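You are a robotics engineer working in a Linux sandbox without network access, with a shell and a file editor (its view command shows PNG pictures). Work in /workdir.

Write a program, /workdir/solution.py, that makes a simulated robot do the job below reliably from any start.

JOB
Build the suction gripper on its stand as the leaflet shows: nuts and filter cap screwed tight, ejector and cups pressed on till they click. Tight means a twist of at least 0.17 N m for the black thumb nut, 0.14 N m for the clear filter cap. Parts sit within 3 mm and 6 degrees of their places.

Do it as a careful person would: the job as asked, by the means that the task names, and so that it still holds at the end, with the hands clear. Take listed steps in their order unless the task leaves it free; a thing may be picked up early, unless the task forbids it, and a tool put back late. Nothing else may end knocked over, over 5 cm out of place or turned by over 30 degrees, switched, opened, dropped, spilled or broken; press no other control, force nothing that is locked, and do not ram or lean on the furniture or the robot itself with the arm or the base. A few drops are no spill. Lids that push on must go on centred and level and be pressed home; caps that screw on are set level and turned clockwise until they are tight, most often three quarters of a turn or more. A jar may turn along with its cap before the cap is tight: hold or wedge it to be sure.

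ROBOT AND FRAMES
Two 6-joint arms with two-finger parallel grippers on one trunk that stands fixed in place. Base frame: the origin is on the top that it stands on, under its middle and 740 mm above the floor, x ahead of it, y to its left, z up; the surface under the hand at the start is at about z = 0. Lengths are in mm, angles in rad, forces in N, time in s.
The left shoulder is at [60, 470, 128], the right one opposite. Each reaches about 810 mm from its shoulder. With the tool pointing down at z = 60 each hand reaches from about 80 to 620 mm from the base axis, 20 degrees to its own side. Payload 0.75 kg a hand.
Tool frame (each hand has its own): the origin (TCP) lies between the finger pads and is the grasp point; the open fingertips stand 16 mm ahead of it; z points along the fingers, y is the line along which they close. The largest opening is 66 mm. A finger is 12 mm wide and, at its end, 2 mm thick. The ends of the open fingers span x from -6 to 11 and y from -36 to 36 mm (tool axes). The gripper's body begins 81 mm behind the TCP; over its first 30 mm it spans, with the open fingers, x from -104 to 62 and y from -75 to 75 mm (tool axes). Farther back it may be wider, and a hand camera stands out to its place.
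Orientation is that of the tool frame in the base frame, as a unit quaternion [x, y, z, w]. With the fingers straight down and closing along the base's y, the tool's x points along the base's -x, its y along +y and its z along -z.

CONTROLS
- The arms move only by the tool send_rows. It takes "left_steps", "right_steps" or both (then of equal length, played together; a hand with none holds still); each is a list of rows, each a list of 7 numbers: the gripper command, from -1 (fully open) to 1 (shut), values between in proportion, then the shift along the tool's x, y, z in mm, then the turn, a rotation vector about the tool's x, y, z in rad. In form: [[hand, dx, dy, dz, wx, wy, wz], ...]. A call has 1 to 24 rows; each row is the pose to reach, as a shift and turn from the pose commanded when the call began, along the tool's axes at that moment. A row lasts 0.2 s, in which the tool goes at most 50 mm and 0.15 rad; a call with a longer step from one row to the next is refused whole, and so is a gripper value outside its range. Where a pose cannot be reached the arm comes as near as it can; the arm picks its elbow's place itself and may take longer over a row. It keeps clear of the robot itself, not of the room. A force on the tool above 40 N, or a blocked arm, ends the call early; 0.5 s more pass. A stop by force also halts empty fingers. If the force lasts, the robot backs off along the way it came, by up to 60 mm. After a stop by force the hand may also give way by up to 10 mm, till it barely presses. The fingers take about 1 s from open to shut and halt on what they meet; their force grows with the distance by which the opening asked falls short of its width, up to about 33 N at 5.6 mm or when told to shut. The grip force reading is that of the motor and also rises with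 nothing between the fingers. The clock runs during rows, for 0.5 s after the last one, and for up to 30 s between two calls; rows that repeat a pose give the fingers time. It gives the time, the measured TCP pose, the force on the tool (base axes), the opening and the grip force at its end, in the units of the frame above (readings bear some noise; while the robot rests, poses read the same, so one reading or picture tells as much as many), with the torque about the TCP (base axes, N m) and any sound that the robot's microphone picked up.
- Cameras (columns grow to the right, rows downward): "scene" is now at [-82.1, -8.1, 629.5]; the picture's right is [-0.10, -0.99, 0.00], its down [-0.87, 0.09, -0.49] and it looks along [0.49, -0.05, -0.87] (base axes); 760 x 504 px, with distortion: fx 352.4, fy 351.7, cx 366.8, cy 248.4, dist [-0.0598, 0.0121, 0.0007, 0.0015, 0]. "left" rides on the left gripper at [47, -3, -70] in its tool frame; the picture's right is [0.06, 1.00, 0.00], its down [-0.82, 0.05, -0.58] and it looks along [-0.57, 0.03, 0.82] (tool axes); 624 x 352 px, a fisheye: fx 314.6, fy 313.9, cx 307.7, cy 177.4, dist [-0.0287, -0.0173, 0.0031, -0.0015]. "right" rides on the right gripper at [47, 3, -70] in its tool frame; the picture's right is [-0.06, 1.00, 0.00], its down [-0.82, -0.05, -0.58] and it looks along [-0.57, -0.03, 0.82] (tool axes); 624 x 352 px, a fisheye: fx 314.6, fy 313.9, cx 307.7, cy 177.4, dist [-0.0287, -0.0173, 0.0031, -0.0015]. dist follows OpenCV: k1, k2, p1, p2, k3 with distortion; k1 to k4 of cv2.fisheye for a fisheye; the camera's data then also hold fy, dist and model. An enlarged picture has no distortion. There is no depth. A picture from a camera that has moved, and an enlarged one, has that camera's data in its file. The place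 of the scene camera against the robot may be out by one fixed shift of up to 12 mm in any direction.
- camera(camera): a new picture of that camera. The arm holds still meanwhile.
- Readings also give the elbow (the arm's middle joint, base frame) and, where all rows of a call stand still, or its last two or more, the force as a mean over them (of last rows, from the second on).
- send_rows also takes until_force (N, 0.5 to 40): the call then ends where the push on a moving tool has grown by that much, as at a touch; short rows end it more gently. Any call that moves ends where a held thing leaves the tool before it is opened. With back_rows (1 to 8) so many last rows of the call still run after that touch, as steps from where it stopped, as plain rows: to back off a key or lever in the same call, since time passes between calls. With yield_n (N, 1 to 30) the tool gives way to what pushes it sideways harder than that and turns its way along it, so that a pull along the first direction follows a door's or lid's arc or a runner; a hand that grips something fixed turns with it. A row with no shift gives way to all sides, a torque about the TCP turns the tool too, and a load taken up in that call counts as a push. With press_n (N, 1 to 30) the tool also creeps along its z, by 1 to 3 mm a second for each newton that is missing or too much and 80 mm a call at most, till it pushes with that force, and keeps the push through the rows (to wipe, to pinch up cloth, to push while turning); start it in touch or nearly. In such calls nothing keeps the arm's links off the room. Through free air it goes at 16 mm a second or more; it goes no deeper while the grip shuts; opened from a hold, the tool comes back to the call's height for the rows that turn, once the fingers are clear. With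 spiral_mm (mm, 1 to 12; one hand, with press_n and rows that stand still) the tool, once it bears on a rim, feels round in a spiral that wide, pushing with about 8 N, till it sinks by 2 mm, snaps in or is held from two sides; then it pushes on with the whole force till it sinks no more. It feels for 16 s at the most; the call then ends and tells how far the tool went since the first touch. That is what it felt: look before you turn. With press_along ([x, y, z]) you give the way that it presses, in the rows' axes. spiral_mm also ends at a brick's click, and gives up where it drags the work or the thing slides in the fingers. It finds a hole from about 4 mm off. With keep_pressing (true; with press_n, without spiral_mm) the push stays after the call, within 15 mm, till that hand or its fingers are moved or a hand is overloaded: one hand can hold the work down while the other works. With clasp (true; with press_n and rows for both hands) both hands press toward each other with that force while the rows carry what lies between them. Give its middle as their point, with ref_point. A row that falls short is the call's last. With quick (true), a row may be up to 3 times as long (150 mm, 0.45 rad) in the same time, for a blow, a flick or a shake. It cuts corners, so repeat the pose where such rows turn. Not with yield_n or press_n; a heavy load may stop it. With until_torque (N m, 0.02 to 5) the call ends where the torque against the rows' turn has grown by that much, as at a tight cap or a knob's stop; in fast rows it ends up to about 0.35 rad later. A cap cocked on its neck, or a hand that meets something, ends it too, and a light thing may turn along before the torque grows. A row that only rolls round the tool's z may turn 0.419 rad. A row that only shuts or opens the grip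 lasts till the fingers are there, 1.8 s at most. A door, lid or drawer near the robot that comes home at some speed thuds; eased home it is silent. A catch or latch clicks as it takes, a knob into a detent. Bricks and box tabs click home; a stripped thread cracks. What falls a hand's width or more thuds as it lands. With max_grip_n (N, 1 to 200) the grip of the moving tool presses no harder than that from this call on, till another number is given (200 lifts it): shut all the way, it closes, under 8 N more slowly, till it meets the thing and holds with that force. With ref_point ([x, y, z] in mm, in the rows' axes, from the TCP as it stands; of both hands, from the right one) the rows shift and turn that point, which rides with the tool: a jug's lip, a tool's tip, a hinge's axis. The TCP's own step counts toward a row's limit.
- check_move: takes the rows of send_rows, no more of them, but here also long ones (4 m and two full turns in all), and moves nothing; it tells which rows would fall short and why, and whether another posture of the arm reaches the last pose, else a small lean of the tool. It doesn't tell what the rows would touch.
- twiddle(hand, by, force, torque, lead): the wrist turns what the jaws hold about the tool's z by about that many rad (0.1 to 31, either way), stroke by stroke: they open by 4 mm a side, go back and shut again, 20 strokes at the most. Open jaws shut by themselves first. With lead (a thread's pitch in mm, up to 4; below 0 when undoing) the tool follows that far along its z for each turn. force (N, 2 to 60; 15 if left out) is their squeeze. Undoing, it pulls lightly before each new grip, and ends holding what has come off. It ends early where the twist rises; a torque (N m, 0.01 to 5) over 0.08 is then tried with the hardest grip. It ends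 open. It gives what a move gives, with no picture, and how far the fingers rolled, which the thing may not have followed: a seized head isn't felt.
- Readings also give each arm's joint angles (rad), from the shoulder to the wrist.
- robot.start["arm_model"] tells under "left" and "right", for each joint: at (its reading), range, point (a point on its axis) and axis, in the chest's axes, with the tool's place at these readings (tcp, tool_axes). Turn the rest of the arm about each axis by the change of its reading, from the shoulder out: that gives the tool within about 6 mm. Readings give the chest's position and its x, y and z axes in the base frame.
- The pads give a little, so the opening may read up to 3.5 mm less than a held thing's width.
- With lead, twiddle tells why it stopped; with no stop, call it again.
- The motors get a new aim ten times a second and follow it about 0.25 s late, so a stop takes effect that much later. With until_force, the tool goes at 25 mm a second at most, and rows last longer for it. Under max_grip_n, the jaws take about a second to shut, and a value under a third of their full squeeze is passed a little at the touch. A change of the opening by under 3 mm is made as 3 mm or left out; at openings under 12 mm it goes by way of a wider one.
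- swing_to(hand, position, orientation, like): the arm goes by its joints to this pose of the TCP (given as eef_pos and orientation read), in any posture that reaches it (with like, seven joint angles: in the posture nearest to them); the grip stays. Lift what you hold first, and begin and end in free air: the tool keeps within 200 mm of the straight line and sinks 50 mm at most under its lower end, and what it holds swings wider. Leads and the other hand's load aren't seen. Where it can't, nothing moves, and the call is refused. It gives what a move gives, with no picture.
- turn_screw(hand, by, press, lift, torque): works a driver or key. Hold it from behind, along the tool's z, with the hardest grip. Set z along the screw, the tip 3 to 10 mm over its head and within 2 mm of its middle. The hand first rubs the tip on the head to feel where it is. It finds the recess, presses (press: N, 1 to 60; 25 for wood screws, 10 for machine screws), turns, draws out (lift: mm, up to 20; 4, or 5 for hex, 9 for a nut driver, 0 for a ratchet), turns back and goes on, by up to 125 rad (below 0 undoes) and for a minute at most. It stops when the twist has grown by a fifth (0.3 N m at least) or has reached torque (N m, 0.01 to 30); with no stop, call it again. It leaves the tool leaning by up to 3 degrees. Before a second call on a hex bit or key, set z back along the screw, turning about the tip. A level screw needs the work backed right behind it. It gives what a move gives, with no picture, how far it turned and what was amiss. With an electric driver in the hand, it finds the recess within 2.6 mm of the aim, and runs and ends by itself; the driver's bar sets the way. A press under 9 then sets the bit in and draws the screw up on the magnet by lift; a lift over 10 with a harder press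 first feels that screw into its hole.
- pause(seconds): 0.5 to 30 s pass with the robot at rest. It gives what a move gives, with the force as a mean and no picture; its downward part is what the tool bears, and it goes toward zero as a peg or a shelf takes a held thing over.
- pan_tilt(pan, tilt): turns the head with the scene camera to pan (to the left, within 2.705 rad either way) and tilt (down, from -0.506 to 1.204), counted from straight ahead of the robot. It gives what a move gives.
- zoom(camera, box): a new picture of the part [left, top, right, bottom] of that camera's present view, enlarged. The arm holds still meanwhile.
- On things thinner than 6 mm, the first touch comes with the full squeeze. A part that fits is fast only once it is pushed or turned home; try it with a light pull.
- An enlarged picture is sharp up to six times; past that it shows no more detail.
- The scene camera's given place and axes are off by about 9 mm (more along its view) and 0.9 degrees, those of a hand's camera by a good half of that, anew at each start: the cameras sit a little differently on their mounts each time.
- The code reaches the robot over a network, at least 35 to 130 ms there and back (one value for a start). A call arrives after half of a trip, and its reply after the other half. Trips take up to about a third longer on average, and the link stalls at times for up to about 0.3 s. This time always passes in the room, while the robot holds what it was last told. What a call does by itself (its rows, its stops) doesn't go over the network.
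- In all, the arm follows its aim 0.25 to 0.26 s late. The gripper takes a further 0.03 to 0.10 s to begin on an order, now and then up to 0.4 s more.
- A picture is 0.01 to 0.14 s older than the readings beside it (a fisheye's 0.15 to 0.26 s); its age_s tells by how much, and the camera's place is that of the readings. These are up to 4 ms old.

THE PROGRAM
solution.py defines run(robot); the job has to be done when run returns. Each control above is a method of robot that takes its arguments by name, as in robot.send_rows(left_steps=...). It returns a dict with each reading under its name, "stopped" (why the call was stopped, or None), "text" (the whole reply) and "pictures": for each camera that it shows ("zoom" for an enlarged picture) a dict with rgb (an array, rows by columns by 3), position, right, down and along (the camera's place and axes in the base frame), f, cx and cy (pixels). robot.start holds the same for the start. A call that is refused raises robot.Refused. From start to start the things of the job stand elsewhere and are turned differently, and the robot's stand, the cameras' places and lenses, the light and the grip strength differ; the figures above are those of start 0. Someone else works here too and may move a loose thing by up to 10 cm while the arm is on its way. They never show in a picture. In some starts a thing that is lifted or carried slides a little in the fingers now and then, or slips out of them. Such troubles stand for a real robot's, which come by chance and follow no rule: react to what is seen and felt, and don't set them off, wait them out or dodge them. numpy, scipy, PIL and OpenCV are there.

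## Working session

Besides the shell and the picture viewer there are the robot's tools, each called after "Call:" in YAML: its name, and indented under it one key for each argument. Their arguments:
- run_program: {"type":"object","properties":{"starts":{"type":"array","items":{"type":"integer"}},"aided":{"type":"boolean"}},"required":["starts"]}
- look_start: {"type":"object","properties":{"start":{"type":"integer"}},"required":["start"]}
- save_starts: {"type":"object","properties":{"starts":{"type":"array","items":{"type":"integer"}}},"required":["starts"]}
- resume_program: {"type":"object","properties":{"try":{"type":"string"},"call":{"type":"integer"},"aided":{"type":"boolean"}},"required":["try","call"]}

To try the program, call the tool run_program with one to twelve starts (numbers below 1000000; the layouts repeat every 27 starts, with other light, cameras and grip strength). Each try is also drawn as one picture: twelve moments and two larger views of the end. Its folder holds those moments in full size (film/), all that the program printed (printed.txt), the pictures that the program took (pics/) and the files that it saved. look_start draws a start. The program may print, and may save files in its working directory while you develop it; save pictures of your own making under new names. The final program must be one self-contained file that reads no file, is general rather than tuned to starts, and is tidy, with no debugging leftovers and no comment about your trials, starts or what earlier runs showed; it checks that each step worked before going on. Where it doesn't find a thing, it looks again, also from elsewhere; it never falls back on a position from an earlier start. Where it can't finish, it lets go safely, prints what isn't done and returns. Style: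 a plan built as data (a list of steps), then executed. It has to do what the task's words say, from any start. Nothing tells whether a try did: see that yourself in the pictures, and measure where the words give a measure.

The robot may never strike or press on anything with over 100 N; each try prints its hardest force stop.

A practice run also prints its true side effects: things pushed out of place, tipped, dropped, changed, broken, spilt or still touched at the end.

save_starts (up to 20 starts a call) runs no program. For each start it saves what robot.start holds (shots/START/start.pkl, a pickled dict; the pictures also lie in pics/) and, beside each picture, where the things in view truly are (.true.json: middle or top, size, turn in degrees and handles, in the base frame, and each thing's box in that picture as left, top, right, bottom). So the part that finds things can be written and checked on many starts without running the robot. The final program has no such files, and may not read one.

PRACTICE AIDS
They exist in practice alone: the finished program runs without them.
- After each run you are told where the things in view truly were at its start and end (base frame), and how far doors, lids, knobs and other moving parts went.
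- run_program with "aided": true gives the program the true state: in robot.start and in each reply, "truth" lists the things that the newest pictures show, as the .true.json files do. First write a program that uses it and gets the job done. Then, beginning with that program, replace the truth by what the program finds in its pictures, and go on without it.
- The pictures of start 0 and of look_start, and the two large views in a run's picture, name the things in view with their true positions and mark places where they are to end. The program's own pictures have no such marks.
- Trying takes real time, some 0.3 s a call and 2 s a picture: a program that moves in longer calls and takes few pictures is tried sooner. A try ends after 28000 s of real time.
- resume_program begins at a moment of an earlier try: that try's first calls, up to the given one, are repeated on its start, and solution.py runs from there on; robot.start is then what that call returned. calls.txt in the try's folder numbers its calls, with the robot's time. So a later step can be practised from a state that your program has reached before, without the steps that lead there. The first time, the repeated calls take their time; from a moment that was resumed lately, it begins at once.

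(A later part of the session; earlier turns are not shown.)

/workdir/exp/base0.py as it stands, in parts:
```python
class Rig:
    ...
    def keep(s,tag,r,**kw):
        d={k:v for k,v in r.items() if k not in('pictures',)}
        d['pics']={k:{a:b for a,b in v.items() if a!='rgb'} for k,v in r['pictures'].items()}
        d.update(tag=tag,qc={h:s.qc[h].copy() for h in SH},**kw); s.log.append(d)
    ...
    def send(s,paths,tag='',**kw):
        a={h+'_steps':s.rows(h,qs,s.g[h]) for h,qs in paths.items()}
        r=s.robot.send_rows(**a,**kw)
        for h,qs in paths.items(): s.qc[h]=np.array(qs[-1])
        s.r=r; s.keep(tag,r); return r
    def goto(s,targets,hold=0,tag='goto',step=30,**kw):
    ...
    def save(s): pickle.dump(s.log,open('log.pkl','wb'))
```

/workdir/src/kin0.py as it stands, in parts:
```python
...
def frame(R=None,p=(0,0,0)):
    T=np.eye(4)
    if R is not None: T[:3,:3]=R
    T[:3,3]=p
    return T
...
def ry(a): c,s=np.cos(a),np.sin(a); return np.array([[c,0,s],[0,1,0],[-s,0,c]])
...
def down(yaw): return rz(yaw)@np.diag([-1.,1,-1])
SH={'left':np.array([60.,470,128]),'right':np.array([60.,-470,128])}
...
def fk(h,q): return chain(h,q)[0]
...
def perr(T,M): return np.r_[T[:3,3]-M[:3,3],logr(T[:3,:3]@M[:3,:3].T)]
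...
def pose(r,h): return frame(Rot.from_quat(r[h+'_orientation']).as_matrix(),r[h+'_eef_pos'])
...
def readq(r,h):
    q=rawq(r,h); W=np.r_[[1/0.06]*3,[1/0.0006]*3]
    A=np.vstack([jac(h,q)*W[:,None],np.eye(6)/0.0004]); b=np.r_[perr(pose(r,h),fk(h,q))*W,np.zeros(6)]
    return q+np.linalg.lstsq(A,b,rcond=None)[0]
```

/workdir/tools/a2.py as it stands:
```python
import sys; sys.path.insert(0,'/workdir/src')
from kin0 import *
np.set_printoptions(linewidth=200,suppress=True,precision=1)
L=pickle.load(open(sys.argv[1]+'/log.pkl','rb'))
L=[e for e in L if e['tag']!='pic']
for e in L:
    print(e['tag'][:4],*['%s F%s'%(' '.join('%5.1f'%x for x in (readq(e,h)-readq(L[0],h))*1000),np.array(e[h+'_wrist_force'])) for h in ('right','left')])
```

```bash
cd /workdir; python3 tools/a2.py runs/006_start0
```

```text
goto   0.0   0.0   0.0   0.0   0.0   0.0 F[0.7 0.3 1. ]   0.0   0.0   0.0   0.0   0.0   0.0 F[-1.1  1.4 -0.2]
j01  -0.1   0.2   0.3   0.2  -0.8   0.6 F[-0.2  0.3  0.9]  -0.2   0.6  -0.8   0.3   0.3  -0.1 F[-0.9  1.6 -0.2]
j01   0.1   0.5   0.6   0.3  -0.9   0.6 F[1.1 0.6 1.1]  -0.3   0.4  -0.3   0.2  -0.9  -0.1 F[-0.7  1.  -0.6]
j01   2.9   0.7   0.7  -2.4  -2.9   0.4 F[0.4 0.4 0.7]  -0.5   0.7  -1.2   0.1  -0.4  -0.1 F[-0.4  1.5 -0.6]
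j01   3.8   0.9   1.1  -2.7  -2.8   0.7 F[ 0.2 -0.5  1. ]  -0.6   0.6  -1.5   0.5  -0.7  -0.2 F[-1.1  1.5 -0.1]
j01   5.1   0.7   1.4  -3.1  -2.7   0.4 F[ 0.8 -0.2  0.8]  -0.6   5.0  -3.5  -0.1   4.3  -0.2 F[-0.7  2.3 -0.6]
j01   6.1   0.8   1.5  -3.1  -2.7   1.5 F[-0.6 -0.7  1.4]  -0.7   6.1  -4.7  -0.2   5.3  -0.2 F[-2.   2.3 -1.7]
j01   7.0   1.1   2.1  -3.3  -2.3   1.8 F[ 0.  -0.9  0.3]  -0.6   6.1  -5.0  -0.1   5.2  -0.2 F[-0.8  2.3 -1.4]
j01   7.8   1.3   2.2  -2.7  -2.1   1.4 F[ 0.6 -0.2  0.3]  -0.7   7.9  -5.6  -0.3   5.5  -0.2 F[-1.5  1.6 -0.9]
j01   9.1   1.3   1.9  -2.8  -2.2   1.8 F[ 0.  -1.  -0.3]  -0.7   8.1  -6.4  -0.2   5.4  -0.2 F[-1.3  0.8  0.3]
j01   9.4   1.5   1.9  -2.6  -2.0   1.9 F[-0.7  0.5  0.4]  -0.9   7.5  -6.4  -0.2   2.8  -0.3 F[0.1 0.  0.2]
j01  10.2   2.0   5.3  -3.1  -7.9   2.2 F[0.8 1.3 1.4]  -1.0   7.8  -6.7  -0.3   2.5  -0.3 F[0.  1.  0.1]
j01  12.5   1.3   7.0  -3.0  -9.5   2.3 F[0.5 0.7 0.8]  -1.0   7.8  -6.7  -0.3   2.5  -0.3 F[-0.8  0.6 -0.4]
j01  12.7   1.7   8.3  -2.9 -10.0   2.3 F[0.5 0.8 0.9]  -0.8   8.6  -6.4   0.3  -1.1  -0.3 F[-0.7  0.   0.8]
j01  15.0   1.8   7.9  -3.1 -10.1   2.4 F[1.8 0.8 0.8]  -0.8  11.8  -6.0  -0.3   2.8  -0.2 F[-0.6  1.1  0.3]
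j01  15.2   1.9   8.1  -3.0 -10.1   2.5 F[ 1.5  0.6 -1. ]  -0.9  12.9  -7.0  -0.4   4.0  -0.3 F[ 0.   1.3 -0.6]
j01  15.4   1.8   8.2  -3.3  -9.6   2.6 F[0.4 1.5 0.8]  -1.1  13.0  -7.2  -0.5   3.9  -0.3 F[-0.5  1.6 -0.2]
j01  17.1   2.3   8.5  -2.8  -9.6   2.5 F[0.9 1.2 1. ]  -0.9  13.1  -7.3  -0.4   3.8  -0.3 F[-0.6  0.3 -0.9]
j01  17.2   2.3   8.8  -2.8  -9.5   2.5 F[0.9 0.2 0.5]  -1.6  13.7  -8.1   0.0   4.3  -0.5 F[-0.5  1.2  0.6]
j01  20.5   1.6   9.5  -3.3 -10.6   4.3 F[0.9 0.6 0.5]  -1.7  17.7  -8.0   0.5   5.6  -2.0 F[-0.5  1.5 -0.4]
j01  20.8   1.3  10.4  -3.2 -11.2   4.4 F[1.7 1.5 0.6]  -1.7  17.9  -8.2   0.5   5.4  -1.9 F[-1.4  1.2  0. ]
j01  20.9   1.2  10.6  -3.1 -11.1   4.4 F[0.8 1.  0.4]  -1.7  17.9  -8.2   0.5   5.4  -1.9 F[-0.3  1.  -0.3]
j01  23.3   1.9  10.8  -3.2 -11.5   3.9 F[1.3 0.2 0.2]  -1.8  18.0  -8.3   0.4   5.3  -2.0 F[-0.5  0.6 -0.1]
j01  24.5   1.4  13.9  -2.8 -13.6   4.3 F[1.4 1.8 1.2]  -1.7  18.0  -8.5   0.5   5.2  -1.9 F[-0.6  0.8  0.7]
j01  24.7   1.8  14.1  -3.0 -13.4   4.4 F[0.1 0.5 0.5]  -2.2  19.3  -8.6   0.3   2.1  -2.1 F[-0.7 -0.2  0.3]
j01  26.8   1.4  14.6  -2.6 -13.0   4.4 F[-0.8  1.3  0.4]  -2.1  21.4  -8.7   0.3   3.7  -2.1 F[-1.2  0.6  0. ]
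j01  27.4   1.4  14.7  -3.0 -13.0   4.6 F[1.  0.7 0.4]  -2.1  21.4  -8.7   0.3   3.7  -2.1 F[0.2 1.  0.1]
j01  27.4   1.3  14.8  -2.8 -10.7   4.6 F[ 0.8 -1.5 -0.4]  -2.1  21.4  -8.7   0.3   3.7  -2.1 F[-0.4  1.2  1. ]
j01  28.3   1.6  14.1  -2.7 -11.1   4.2 F[ 0.   0.1 -0.9]  -2.2  21.7  -8.7   0.2   3.9  -2.1 F[ 0.4 -0.1 -0.1]
j01  31.1   1.4  14.7  -3.0 -10.8   4.5 F[0.6 0.3 0.2]  -2.1  21.7  -8.3  -0.1   0.7  -2.1 F[ 0.2 -0.5  0.9]
j01  31.6   1.4  14.7  -3.0 -10.8   4.0 F[1.  0.1 0.1]  -2.1  21.9  -8.2  -0.1   0.6  -2.1 F[ 0.2  0.3 -0.2]
j24  31.6   1.4  14.7  -3.0 -10.8   4.0 F[0.3 0.4 0.5]  -2.1  22.0  -8.1  -0.1   0.5  -2.1 F[ 0.2 -0.4  0.5]
j24  31.7   1.3  14.8  -2.9 -10.7   4.1 F[ 0.5 -0.8 -0.4]  -2.3  23.5  -8.3  -4.6   5.3  -1.8 F[-0.5  0.   0.7]
j24  31.9   1.0  15.2  -2.9 -10.9   4.1 F[1.  1.8 0.5]  -2.6  23.8  -8.6  -4.8   5.9  -1.9 F[-1.1  1.2 -0.3]
j24  32.3   1.1  15.4  -3.0 -10.9   4.2 F[0.8 0.7 0.8]  -2.6  23.9  -8.5  -4.8   5.8  -1.9 F[-0.5  0.9  0.4]
j24  32.6   1.4  15.9  -2.9 -11.0   4.3 F[2.1 1.1 0.2]  -2.2  25.4  -8.7  -2.3  11.5  -0.5 F[-0.2  0.5 -0.8]
j24  32.6   1.2  16.1  -2.9 -11.2   4.3 F[2.  1.6 1. ]  -2.1  25.4  -8.5  -2.3  13.1  -0.5 F[-0.1  0.9 -0.7]
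j24  32.7   0.8  19.3  -2.8 -13.7   4.3 F[0.9 1.6 0.4]  -2.1  25.4  -8.5  -2.3  13.1  -0.5 F[-0.7  0.8 -0.2]
j24  33.0   1.8  24.4  -2.8 -16.6   4.4 F[1.8 2.1 0.2]  -2.1  25.4  -8.5  -2.3  13.1  -0.5 F[0.9 0.5 0.3]
j24  33.0   1.0  26.1  -2.8 -18.2   4.4 F[1.  1.7 0.7]  -2.0  25.5  -8.6  -2.2  13.0  -0.5 F[-1.1  1.1  0.7]
j24  32.6   1.1  28.4  -2.5 -17.0   4.3 F[1.2 1.6 0.4]  -2.0  25.7  -8.5  -2.2  12.9  -0.5 F[-0.1 -0.1  0.4]
j24  32.9   0.9  28.8  -3.0 -14.9   4.4 F[0.3 0.9 0.2]  -2.0  25.5  -8.3  -2.3  13.1  -0.5 F[-0.1  0.4  0.6]
j24  33.0   0.9  28.8  -3.1 -14.9   3.9 F[0.8 1.6 0.5]  -2.0  25.6  -8.2  -2.3  13.0  -0.5 F[ 0.7 -0.7  0.2]
j24  32.9   0.4  29.5  -2.9 -16.3   3.8 F[0.4 2.  0.1]  -1.7  25.9  -8.2  -1.7  14.7  -0.4 F[-0.5 -0.2  0.3]
j24  33.1   0.5  29.7  -2.8 -16.3   3.9 F[0.7 2.5 1.1]  -1.7  26.1  -8.1  -1.7  14.6  -0.4 F[-0.1 -0.1 -0.7]
j24  33.2   0.6  29.6  -3.1 -16.0   3.9 F[0.4 1.4 0.6]  -1.7  25.9  -7.9  -1.7  14.7  -0.4 F[ 0.4 -1.1 -0.2]
j24  34.9   0.5  29.5  -6.5  -7.2   7.3 F[0.3 0.3 0.2]  -1.7  26.0  -7.8  -1.7  14.6  -0.4 F[ 0.7  0.1 -0.3]
j24  35.3   0.7  29.2  -6.9  -6.3   6.8 F[-0.5 -0.2 -0.1]  -1.6  25.9  -7.6  -1.7  14.7  -0.4 F[ 0.5  0.  -0.5]
j24  35.4   0.8  29.0  -6.9  -6.4   6.8 F[0.2 0.2 0.9]  -1.6  26.1  -7.5  -1.7  14.7  -0.4 F[-0.6 -0.6  0.5]
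j24  35.5   0.8  29.2  -6.8  -7.0   6.8 F[0.3 0.6 0.3]  -1.6  25.7  -6.9  -1.6  14.1  -0.4 F[ 1.1 -1.   0.6]
j24  35.5   0.5  29.8  -6.5  -8.6   6.8 F[2.  1.  1.7]  -0.7  25.7  -7.2  -7.0  21.7   2.9 F[-0.1 -0.5 -0.6]
j24  35.5   0.3  30.6  -6.5  -9.3   6.8 F[0.8 1.6 0.5]  -0.6  25.6  -7.0  -6.9  21.8   3.0 F[-0.2 -0.2  0.4]
j24  36.0   0.3  30.8  -6.9  -9.3   7.0 F[1.4 1.9 1.3]  -0.6  26.3  -7.4  -6.9  22.1   3.0 F[ 1.  -0.6  0. ]
j24  35.8   0.4  33.5  -7.0 -12.6   7.0 F[1.  1.5 0.4]  -0.0  26.6  -7.0  -7.1  25.6   3.1 F[-1.  -0.6 -0.2]
j24  35.7   0.4  33.4  -5.6  -2.7   6.9 F[-1.1 -0.4  0.5]   0.3  26.5  -6.9  -7.2  25.7   2.6 F[-0.4 -0.3 -0.4]
j24  35.7   0.4  33.4  -5.6  -2.7   6.9 F[-0.2  0.8  0.2]   0.3  26.7  -6.8  -7.2  25.6   2.6 F[ 0.  -0.5  0.7]
j24  35.7   0.2  34.0  -5.6  -3.8   6.9 F[-0.2 -0.6 -0.4]   0.4  26.5  -6.7  -7.2  25.7   4.7 F[ 0.  -0.9  0.4]
j24  35.8  -0.3  34.9  -5.6  -4.3   6.9 F[ 0.4 -0.6  0. ]   0.6  26.4  -6.4  -7.5  27.0   4.8 F[ 0.3 -0.2 -0.1]
j24  35.8  -0.1  35.0  -5.6  -4.4   6.9 F[ 0.1 -0.5  1. ]   0.9  26.0  -6.2  -7.4  27.3   4.8 F[ 0.5 -0.2  0.7]
j24  35.9   0.1  34.6  -5.6  -4.7   6.9 F[1.3 1.2 0.6]   0.9  26.0  -6.2  -7.4  27.3   4.8 F[ 0.5 -0.2 -0.2]
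j24  36.2   0.9  35.2  -5.6  -8.0   7.0 F[1.  1.3 1.2]   0.8  26.1  -6.2  -7.0  27.7   4.8 F[ 0.  -0.8  0.1]
j35  36.1   0.8  35.9  -5.1  -8.0   7.0 F[0.6 0.7 1.3]   1.1  26.3  -6.0  -7.3  27.9   4.9 F[ 0.3 -0.4  0.5]
j35  36.1   0.9  36.0  -5.1  -8.0   7.0 F[0.6 1.3 1.1]   1.1  26.6  -6.6  -7.3  29.0   4.9 F[-0.1  0.   0.9]
j35  36.2   0.9  36.3  -5.1  -7.9   7.0 F[0.1 1.  1. ]   1.2  26.5  -6.4  -7.2  29.1   4.9 F[-0.7  0.   0.2]
j35  36.2   1.0  36.4  -5.1  -8.0   7.0 F[1.  0.6 0.1]   1.2  26.7  -6.4  -7.2  29.0   4.9 F[-0.3  0.2 -0.1]
j35  35.9   1.0  37.0  -0.2  -7.7   7.3 F[0.8 1.4 1. ]   1.4  26.6  -6.2  -7.2  29.1   5.0 F[-0.4 -0.5  0.1]
j35  36.0   0.6  38.1  -0.2  -8.2   7.3 F[0.6 1.2 0.9]   2.4  26.6  -6.2  -8.7  29.1   5.4 F[ 0.7 -0.2  0.6]
j35  35.8   0.8  38.1   0.3  -8.1   7.2 F[0.  0.  0.8]   2.7  26.6  -6.0  -8.9  29.1   6.8 F[-1.1 -0.4  0.4]
j35  36.0   0.9  38.3   0.4  -8.1   7.3 F[1.6 1.9 0.8]   2.5  26.6  -5.5  -8.1  29.3   6.7 F[ 0.  -0.2  0.1]
j35  36.0   0.7  39.0   0.0  -8.8   7.3 F[0.8 0.7 0.5]   2.7  26.6  -5.5  -8.4  29.7   6.8 F[-0.2 -0.1  0. ]
j35  36.3   1.0  39.0   4.9  -8.9   7.2 F[0.6 1.3 1.3]   2.3  26.8  -5.8  -7.3  34.7  12.0 F[-0.6  0.9 -0.1]
j35  36.3   0.7  39.8   4.9  -9.6   7.2 F[-0.2  1.6  0.4]   2.5  26.8  -5.8  -7.5  34.7  13.4 F[-0.8  0.1 -1.1]
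j35  36.3   0.7  40.1   5.3  -9.9   7.2 F[0.4 1.4 0.2]   2.4  27.2  -6.5  -7.6  35.6  13.4 F[-1.   0.4 -0.1]
j35  36.2   0.7  40.3   5.2  -9.9   7.1 F[0.7 1.  0.9]   2.5  27.2  -6.7  -7.5  35.6  13.4 F[-0.4  0.3  0.4]
j35  36.3   1.0  40.3   5.5  -9.4   7.1 F[0.1 1.  0.3]   2.5  27.2  -6.7  -7.5  35.6  13.4 F[-0.2  1.2 -0.2]
j35  36.7   0.8  40.8  10.1  -7.0   7.1 F[-0.9 -0.8 -0.4]   3.0  27.2  -6.7  -8.6  35.6  13.6 F[ 0.3  0.2 -0.1]
j35  36.9   0.7  40.9  10.2  -7.0   7.1 F[-0.1  0.4  0.1]   3.1  27.3  -6.8  -8.5  35.6  13.7 F[0.1 0.7 0.3]
j35  36.9   0.8  41.0  10.2  -7.0   7.1 F[-0.3 -0.5  0.3]   3.1  27.3  -6.8  -8.5  35.6  13.7 F[-0.5 -0.2 -0.6]
j35  36.9   1.0  40.7  10.2  -6.5   7.1 F[ 0.4 -0.1 -0.1]   2.2  27.3  -6.9  -3.8  35.2  15.0 F[ 0.2  0.  -0.1]
j35  36.9   1.0  40.7  10.2  -6.5   7.1 F[-0.8 -0.3 -0.6]   2.2  27.3  -6.9  -3.8  35.2  15.0 F[-0.3 -0.7  0.5]
j35  37.0   1.0  40.8  10.3  -6.4   7.2 F[ 0.5 -0.6 -1.3]   2.2  27.3  -6.9  -3.8  35.2  15.0 F[ 1.1  0.  -0.6]
j00  37.0   1.1  40.9  10.3  -6.5   7.2 F[ 0.5  0.5 -0.3]   2.2  27.3  -6.9  -3.8  35.2  15.0 F[-0.9  0.2  0.4]
j00  37.2   1.0  40.9  10.3  -6.4   7.2 F[-0.1 -0.2  0.8]   2.2  27.3  -6.9  -3.8  35.2  15.0 F[-0.4  0.1 -0.5]
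j00  37.2   1.0  40.9  10.3  -6.4   7.2 F[-0.6 -0.8 -0.8]   2.2  27.1  -7.0  -3.8  35.3  15.0 F[-0.8 -0.4 -0.4]
j00  37.2   1.2  41.0  10.3  -6.5   7.2 F[ 0.3 -0.3  1.1]   2.2  27.1  -7.0  -3.8  35.3  15.0 F[-0.6 -0.2 -0.4]
j00  37.2   1.2  41.1  10.8  -6.3   7.2 F[ 1.  -0.7  0.5]   2.2  27.1  -7.0  -3.8  35.3  15.0 F[-0.8 -0.5  0. ]
j00  37.2   1.2  41.1  10.8  -6.3   7.2 F[ 0.  -0.2 -0.5]   2.2  27.1  -7.0  -3.8  35.3  15.0 F[0.2 0.1 1.1]
j00  37.4   1.0  41.9  10.6  -6.5   7.3 F[0.8 0.3 0.5]   2.2  27.1  -7.0  -3.8  35.3  15.0 F[-0.1  0.5 -0.1]
j00  37.4   1.0  41.9  10.6  -6.5   7.3 F[ 0.   0.4 -0.5]   2.2  27.1  -7.0  -3.8  35.3  15.0 F[ 0.2  0.3 -0.2]
j00  37.4   1.0  41.9  10.6  -6.5   7.3 F[ 0.9 -0.4 -0.3]   2.2  27.1  -7.0  -3.8  35.3  15.0 F[0.6 0.1 0.3]
j00  37.5   1.2  41.4  10.7  -6.8   7.3 F[-0.7 -0.3 -0.5]   2.2  27.1  -7.0  -3.8  35.3  15.0 F[0.  0.  0.2]
```

```bash
cd /workdir
cat > exp/e3.py <<'EOF'
def tilted(yaw,tilt): return down(np.radians(yaw))@ry(np.radians(tilt))
def run(robot):
    R=Rig(robot)
    try:
        R.goto({'right':frame(down(0),[150,-470,250]),'left':frame(down(0),[150,470,250])},hold=2)
        R.pic('scene',None,'whole')
        for b in ([120,240,200,320],[190,225,270,290],[135,185,225,240],[255,195,325,260],[325,195,395,260],[395,165,520,215],[410,200,530,265]): R.pic('scene',b,'geo')
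        for p,y,t in (([228,283,130],20,0),([228,283,130],20,30),([205,345,110],20,15),([250,220,110],20,15),([228,283,130],-70,0),([372,337,110],-5,25),([372,337,110],-5,0)):
            R.goto({'left':frame(tilted(y,t),p)},hold=3)
            R.pic('left',[0,0,624,352],'wide'); R.pic('left',[160,0,464,304],'mid')
        R.goto({'left':frame(down(0),[150,470,250])})
        for p,y,t in (([290,10,130],0,20),([280,-40,100],30,0),([290,10,140],80,20)):
            R.goto({'right':frame(tilted(y,t),p)},hold=3)
            R.pic('right',[0,0,624,352],'wide'); R.pic('right',[160,0,464,304],'mid')
        def look(target,yaw,tilt,dist,half,tag):
            Rt=tilted(yaw,tilt); d=np.array([-0.27,0,0.963]); cam=np.array([47,3,-70.])
            p=np.array(target)-Rt@(cam+d*dist)
            R.goto({'right':frame(fk('right',R.qc['right'])[:3,:3],fk('right',R.qc['right'])[:3,3]*[1,1,0]+[0,0,150])})
            R.goto({'right':frame(Rt,[p[0],p[1],150])}); R.goto({'right':frame(Rt,p)},hold=3)
            pic=R.pic('right',None,tag)
            v=np.c_[pic['right'],pic['down'],pic['along']].T@(np.array(target)-pic['position'])
            u=pic['cx']+pic['f']*v[0]/v[2]; w=pic['cy']+pic['f']*v[1]/v[2]
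            R.pic('right',[u-half,max(w-half,0),u+half,max(w-half,0)+2*half],tag)
        look([378,-38,28],60,-35,160,85,'plunger')
        look([470,-174,18],30,-35,150,75,'cap')
        look([394,-463,11],0,-35,140,60,'filter')
        look([331,-416,10],-84,10,130,60,'cup')
        look([159,-59,10],0,10,130,60,'cup')
        look([159,-59,10],90,-30,130,60,'cup')
        look([186,-165,8],60,-30,130,60,'nut')
        look([95,-278,9],39,15,140,100,'ejector')
        look([95,-278,9],129,-20,140,100,'ejector')
        print(robot.check_move(right_steps=[[-1,0,0,500,0,0,0]])['text'])
    finally: R.save()
EOF
cat src/kin0.py exp/base0.py exp/e3.py > solution.py
```

```text
(no output)
```

Call:
run_program:
  starts: [0]
  aided: true

```text
start 0: the program ran to its end; ended at 81 s after 86 calls; force stops 0; side effects: none; picture: runs/007_start0/film.png
truly, at the start (base frame, mm): blue manifold middle [228.0, 283.0, 23.0], turned -70.0 degrees; keeper plate middle [372.0, 337.0, 16.0], turned -95.0 degrees; white filter middle [394.0, -463.0, 11.0], turned 176.0 degrees; brass plunger middle [378.0, -38.0, 28.0], turned 132.0 degrees; brass plunger middle [69.0, -18.0, 28.0], turned -166.0 degrees; brass plunger middle [410.0, -103.0, 28.0], turned -139.0 degrees; brass plunger middle [275.0, -398.0, 28.0], turned -137.0 degrees; black thumb nut middle [186.0, -165.0, 8.0], turned 23.0 degrees; black thumb nut middle [204.0, -49.0, 8.0], turned 32.0 degrees; clear filter cap middle [470.0, -174.0, 18.0], turned 10.0 degrees; vacuum ejector middle [95.0, -278.0, 9.0], turned -141.0 degrees; red suction cup middle [201.0, -1.0, 10.0], turned 153.0 degrees; red suction cup middle [331.0, -416.0, 10.0], turned 6.0 degrees; red suction cup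 middle [213.0, -123.0, 10.0], turned -35.0 degrees; red suction cup middle [159.0, -59.0, 10.0], turned -91.0 degrees; keeper rest middle [372.0, 337.0, 6.0], turned -95.0 degrees
truly, at the end (base frame, mm): blue manifold middle [228.0, 283.0, 23.0], turned -70.0 degrees; keeper plate middle [372.0, 337.0, 16.0], turned -95.0 degrees; white filter middle [394.0, -463.0, 11.0], turned 176.0 degrees; brass plunger middle [366.0, -8.0, 7.0], turned -143.0 degrees; brass plunger middle [69.0, -18.0, 28.0], turned -166.0 degrees; brass plunger middle [410.0, -103.0, 28.0], turned -139.0 degrees; brass plunger middle [275.0, -398.0, 28.0], turned -137.0 degrees; black thumb nut middle [186.0, -165.0, 8.0], turned 23.0 degrees; black thumb nut middle [204.0, -49.0, 8.0], turned 32.0 degrees; clear filter cap middle [470.0, -174.0, 18.0], turned 10.0 degrees; vacuum ejector middle [95.0, -278.0, 9.0], turned -141.0 degrees; red suction cup middle [201.0, -1.0, 10.0], turned 153.0 degrees; red suction cup middle [213.0, -123.0, 10.0], turned -35.0 degrees; red suction cup middle [159.0, -59.0, 10.0], turned -91.0 degrees; plunger holder middle [260.0, -260.0, 9.0], turned -90.0 degrees; fittings holder middle [380.0, -260.0, 7.0], turned -90.0 degrees
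right hand would fall short: row 1 (row 1: the arm can't take that pose from this posture; short by 246.0 mm and 0.0 rad; no clear posture reaches the last pose from here)
```

```bash
cd /workdir; cat > tools/mont.py <<'EOF'
import sys
from PIL import Image, ImageDraw
import os
out=sys.argv[1]; cols=int(sys.argv[2]); w=int(sys.argv[3]); fs=sys.argv[4:]
ims=[Image.open(f).convert('RGB') for f in fs]
ims=[im.resize((w,int(im.height*w/im.width)),Image.LANCZOS) for im in ims]
h=max(im.height for im in ims)
M=Image.new('RGB',(w*cols,h*((len(ims)+cols-1)//cols)))
for i,im in enumerate(ims):
    ImageDraw.Draw(im).text((3,3),os.path.basename(fs[i]),fill=(255,255,0)); M.paste(im,(w*(i%cols),h*(i//cols)))
M.save(out)
EOF
cd runs/007_start0; python3 - <<'EOF'
import pickle
L=pickle.load(open('log.pkl','rb'))
for e in L:
    if e['tag']=='pic' and int(e['file'][1:4]) in (8,9,28,29): print(e['file'],e['cam'],e['note'],e['box'],{k:e['meta'][k] for k in('f','cx','cy')})
EOF
python3 ../../tools/mont.py /tmp/a.png 4 380 p008.png p009.png p010.png p011.png p013.png p015.png p016.png p019.png p022.png p023.png p025.png p026.png
python3 ../../tools/mont.py /tmp/b.png 3 500 p029.png p031.png p033.png p035.png p037.png p039.png p041.png p043.png p045.png
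```

```text
p008.png left wide [0, 0, 624, 352] {'f': 145.5, 'cx': 311.8, 'cy': 311.8}
p009.png left mid [160, 0, 464, 304] {'f': 504.8, 'cx': 300.6, 'cy': 374.7}
p028.png right plunger None {'f': 314.6, 'cx': 307.7, 'cy': 177.4}
p029.png right plunger [np.float64(300.7627680625143), 0, np.float64(470.7627680625143), 170] {'f': 874.6, 'cx': 27.0, 'cy': 644.6}
```

View /tmp/a.png

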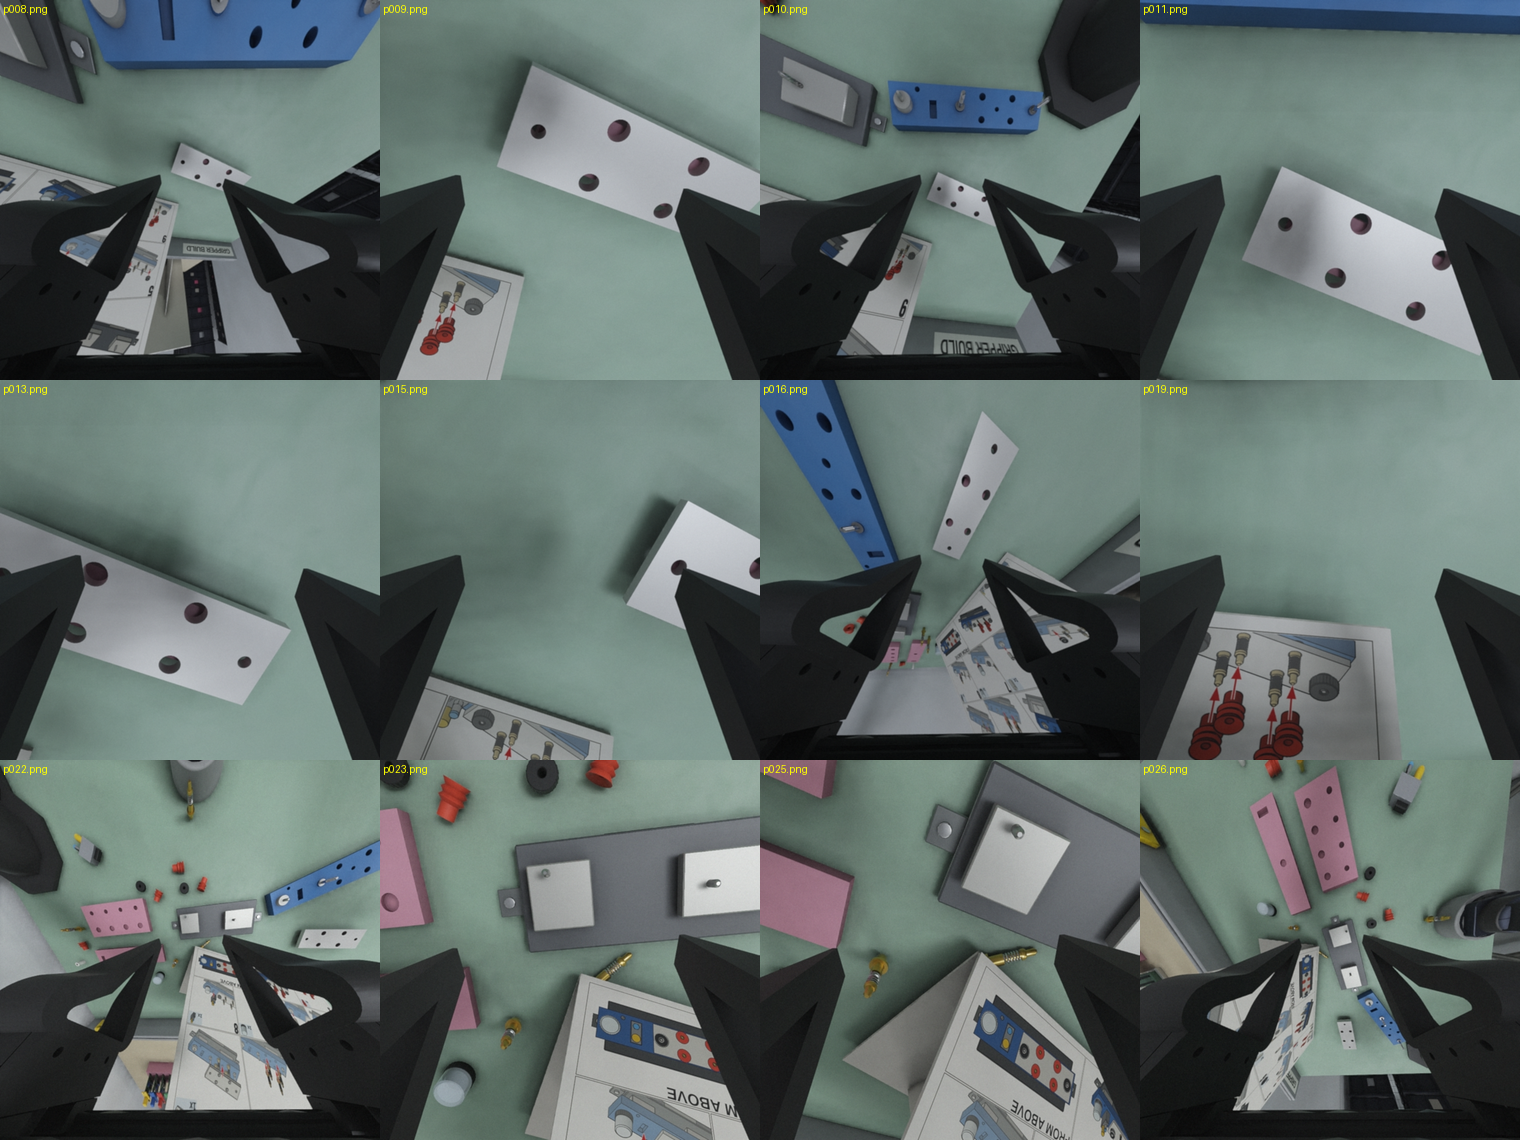

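View /tmp/b.png

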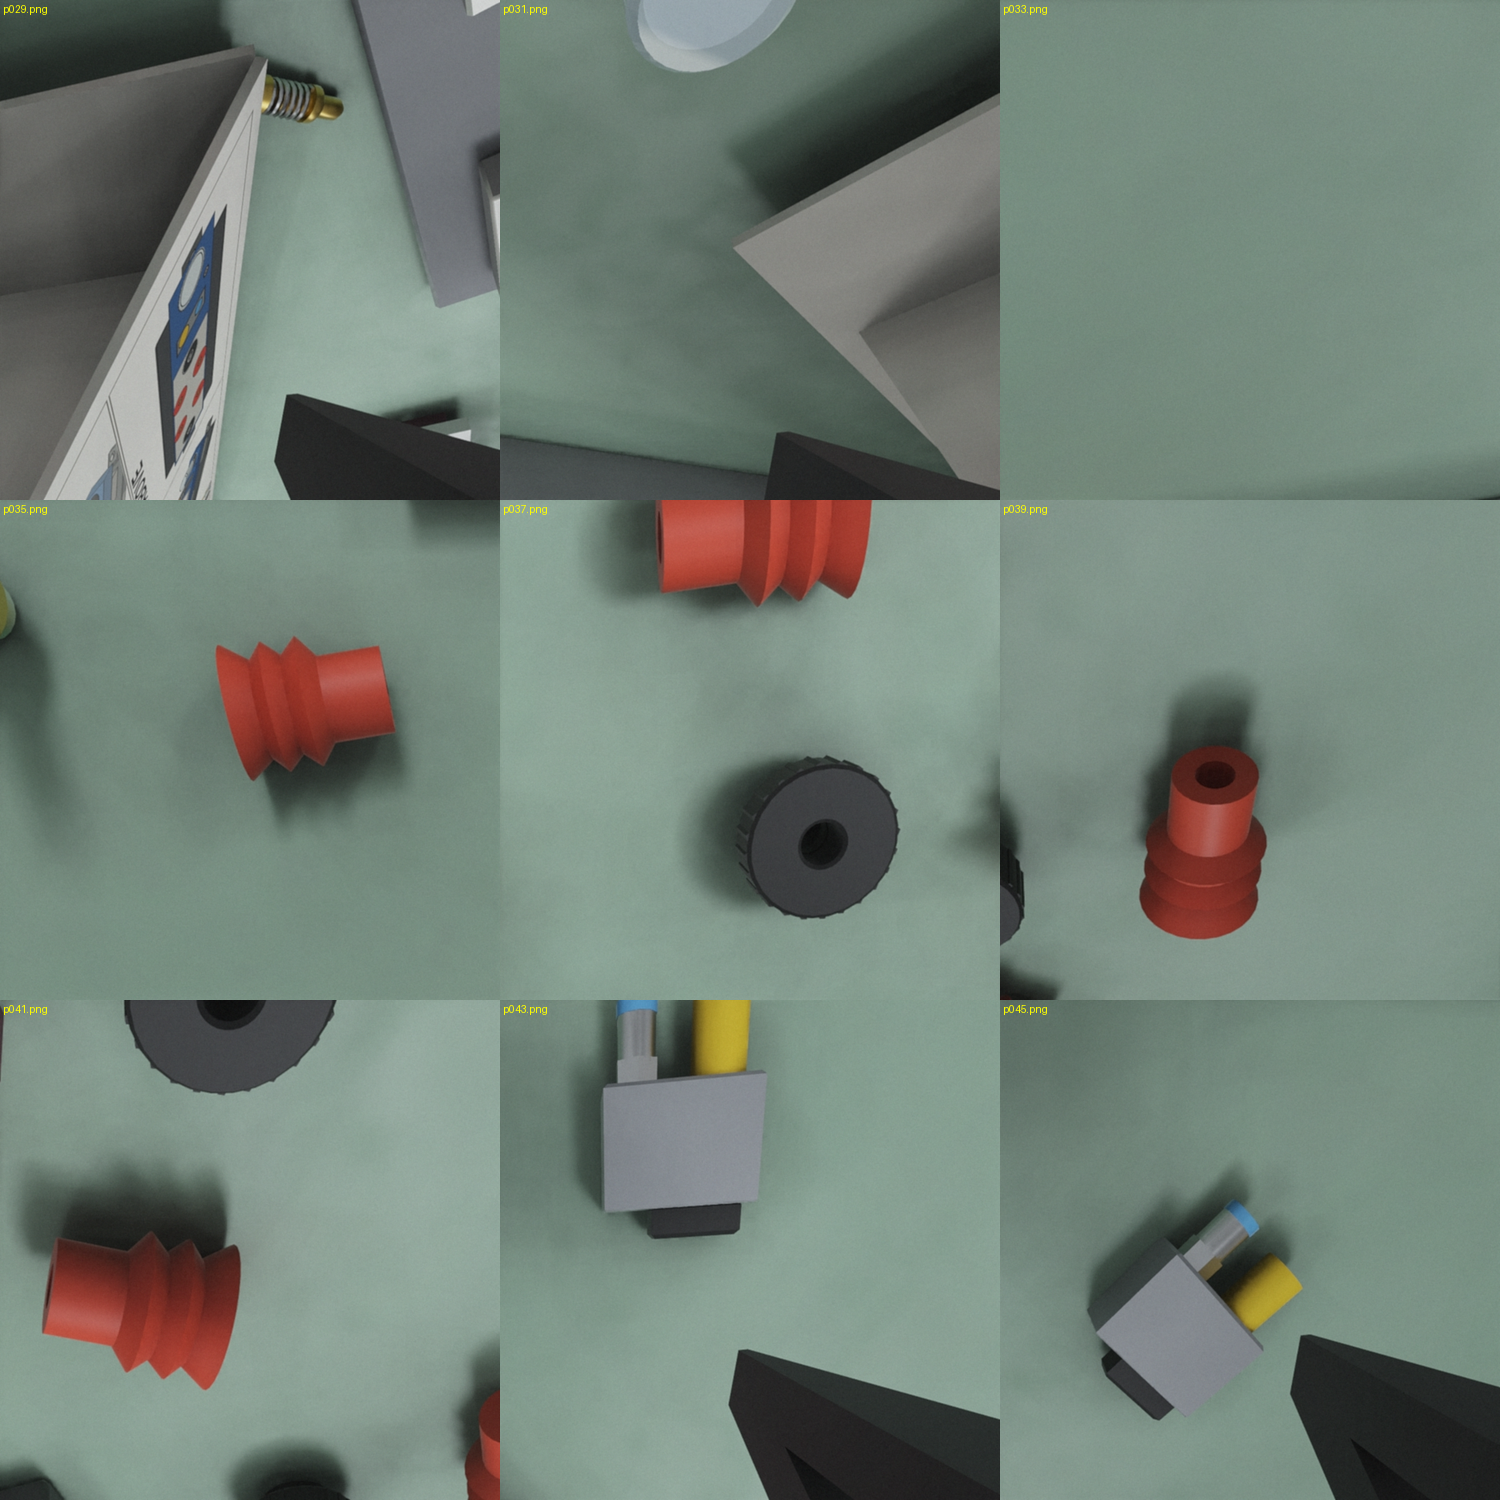

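```bash
cd /workdir; python3 - <<'EOF'
import sys; sys.path.insert(0,'/workdir/src')
from kin0 import *
np.set_printoptions(linewidth=200,suppress=True,precision=1)
L=pickle.load(open('runs/007_start0/log.pkl','rb'))
n=0
for e in L:
    if e['tag']=='pic': continue
    n+=1
    if n>14: break
    print([ (fk(h,e['qc'][h])[:3,3], perr(pose(e,h),fk(h,e['qc'][h]))[:3]) for h in SH], e['stopped'])
    if n==1: print(e['text'])
EOF
```

```text
[(array([150., 470., 250.]), array([125.5,   0.3, -26.2])), (array([ 150., -470.,  250.]), array([ 68.7, 133.1,  34.8]))] stopped in row 7 (right hand): the arm was blocked; the commanded pose is now the measured one
time: 1.9
left_eef_pos: [275.5, 470.3, 223.8]
left_orientation: [0.0, 1.0, -0.001, -0.006]
left_wrist_force: [-1.8, -0.3, -1.1]
left_torque: [0.01, 0.02, 0.04]
left_grip_width: 66.0
left_grip_force: 0.1
left_joint angles: [-0.003, -0.468, 0.0, 2.037, 0.002, 1.587, -0.003]
left_elbow: [-21.9, 470.0, 423.0]
right_eef_pos: [218.7, -336.9, 284.8]
right_orientation: [-0.002, 1.0, -0.005, -0.008]
right_wrist_force: [-0.7, -1.5, -1.8]
right_torque: [0.03, 0.0, 0.03]
right_grip_width: 66.0
right_grip_force: 0.1
right_joint angles: [0.696, -0.469, 0.0, 1.833, 0.002, 1.799, 0.689]
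right_elbow: [-3.1, -523.0, 423.0]
left joints allow a turn about the tool's z of: [2.967, -2.967]
right joints allow a turn about the tool's z of: [2.269, -3.665]
the right upper arm leant on something, up to 17 N
chest position: [0.0, 0.1, 128.0]
chest axes: [[1.0, 0.0, 0.0], [0.0, 1.0, 0.0], [0.0, 0.0, 1.0]]
head pan, tilt: [-0.103, 1.056]
stops so far: 1
stopped in row 7 (right hand): the arm was blocked; the commanded pose is now the measured one
[(array([228., 283., 130.]), array([126.2,   5. , -27.1])), (array([ 150., -470.,  250.]), array([ 68.7, 133.7,  35.3]))] None
[(array([228., 283., 130.]), array([126.6,   2.5, -25.4])), (array([ 150., -470.,  250.]), array([ 68.7, 133.9,  35.5]))] None
[(array([205., 345., 110.]), array([129. ,  -0.8, -26.6])), (array([ 150., -470.,  250.]), array([ 68.7, 134. ,  35.6]))] None
[(array([250., 220., 110.]), array([127.7,   5.1, -26.1])), (array([ 150., -470.,  250.]), array([ 68.7, 134.2,  35.7]))] None
[(array([228., 283., 130.]), array([129.7,  -0.8, -28.4])), (array([ 150., -470.,  250.]), array([ 68.7, 134.4,  36.2]))] None
[(array([372., 337., 110.]), array([123.1, -33.8,   2.6])), (array([ 150., -470.,  250.]), array([ 68.7, 134.6,  36.2]))] None
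[(array([372., 337., 110.]), array([129.5,   1.6, -31.7])), (array([ 150., -470.,  250.]), array([ 68.7, 134.7,  36.3]))] None
[(array([150., 470., 250.]), array([130. ,  -0.2, -23.7])), (array([ 150., -470.,  250.]), array([ 68.7, 134.8,  36.4]))] None
[(array([150., 470., 250.]), array([128.9,   0. , -24.1])), (array([290.,  10., 130.]), array([ 19.8, -30.1,  72.8]))] None
[(array([150., 470., 250.]), array([128.4,   0. , -24.1])), (array([280., -40., 100.]), array([ 22.6, -29. ,  64.4]))] None
[(array([150., 470., 250.]), array([128.3,  -0.1, -24.1])), (array([276.6, -16.2, 130.1]), array([ 21.7, -23.9,  59.5]))] None
[(array([150., 470., 250.]), array([128.2,  -0.1, -24.1])), (array([276.1, -17.3, 149.5]), array([ 22.1, -22.9,  40.2]))] None
[(array([150., 470., 250.]), array([128.2,   0. , -24.1])), (array([358. , -78.6, 150. ]), array([ 16.7, -26.4,  55. ]))] None
```

```bash
cd /workdir
python3 - <<'EOF'
import re
s=open('exp/base0.py').read()
s=s.replace("""        s.r=r; s.keep(tag,r); return r""","""        if r['stopped']:
            print('STOP',tag,r['stopped'])
            for h in paths: s.qc[h]=readq(r,h)
        s.r=r; s.keep(tag,r); return r""")
open('exp/base0.py','w').write(s)
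EOF
cat > exp/e4.py <<'EOF'
def run(robot):
    R=Rig(robot)
    for pan,tilt in ((-1.6,0.5),(-2.4,0.5),(1.6,0.5),(2.4,0.5),(0,0.3),(-0.8,0.4)):
        r=robot.pan_tilt(pan=pan,tilt=tilt); R.pic('scene')
    R.save()
EOF
cat src/kin0.py exp/base0.py exp/e4.py > solution.py
```

```text
(no output)
```

Call:
run_program:
  starts: [0]

```text
start 0: the program ran to its end; ended at 14 s after 12 calls; force stops 0; side effects: none; picture: runs/008_start0/film.png
truly, at the start (base frame, mm): blue manifold middle [228.0, 283.0, 23.0], turned -70.0 degrees; keeper plate middle [372.0, 337.0, 16.0], turned -95.0 degrees; white filter middle [394.0, -463.0, 11.0], turned 176.0 degrees; brass plunger middle [378.0, -38.0, 28.0], turned 132.0 degrees; brass plunger middle [69.0, -18.0, 28.0], turned -166.0 degrees; brass plunger middle [410.0, -103.0, 28.0], turned -139.0 degrees; brass plunger middle [275.0, -398.0, 28.0], turned -137.0 degrees; black thumb nut middle [186.0, -165.0, 8.0], turned 23.0 degrees; black thumb nut middle [204.0, -49.0, 8.0], turned 32.0 degrees; clear filter cap middle [470.0, -174.0, 18.0], turned 10.0 degrees; vacuum ejector middle [95.0, -278.0, 9.0], turned -141.0 degrees; red suction cup middle [201.0, -1.0, 10.0], turned 153.0 degrees; red suction cup middle [331.0, -416.0, 10.0], turned 6.0 degrees; red suction cup middle [213.0, -123.0, 10.0], turned -35.0 degrees; red suction cup middle [159.0, -59.0, 10.0], turned -91.0 degrees; keeper rest middle [372.0, 337.0, 6.0], turned -95.0 degrees
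truly, at the end (base frame, mm): blue manifold middle [228.0, 283.0, 23.0], turned -70.0 degrees; keeper plate middle [372.0, 337.0, 16.0], turned -95.0 degrees; white filter middle [394.0, -463.0, 11.0], turned 176.0 degrees; brass plunger middle [378.0, -38.0, 28.0], turned 132.0 degrees; brass plunger middle [69.0, -18.0, 28.0], turned -166.0 degrees; brass plunger middle [410.0, -103.0, 28.0], turned -139.0 degrees; brass plunger middle [275.0, -398.0, 28.0], turned -137.0 degrees; black thumb nut middle [186.0, -165.0, 8.0], turned 23.0 degrees; black thumb nut middle [204.0, -49.0, 8.0], turned 32.0 degrees; clear filter cap middle [470.0, -174.0, 18.0], turned 10.0 degrees; vacuum ejector middle [95.0, -278.0, 9.0], turned -141.0 degrees; red suction cup middle [201.0, -1.0, 10.0], turned 153.0 degrees; red suction cup middle [331.0, -416.0, 10.0], turned 6.0 degrees; red suction cup middle [213.0, -123.0, 10.0], turned -35.0 degrees; red suction cup middle [159.0, -59.0, 10.0], turned -91.0 degrees; keeper rest middle [372.0, 337.0, 6.0], turned -95.0 degrees
```

```bash
cd /workdir/runs/008_start0; python3 ../../tools/mont.py /tmp/a.png 3 500 p00*.png
```

```text
(no output)
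```

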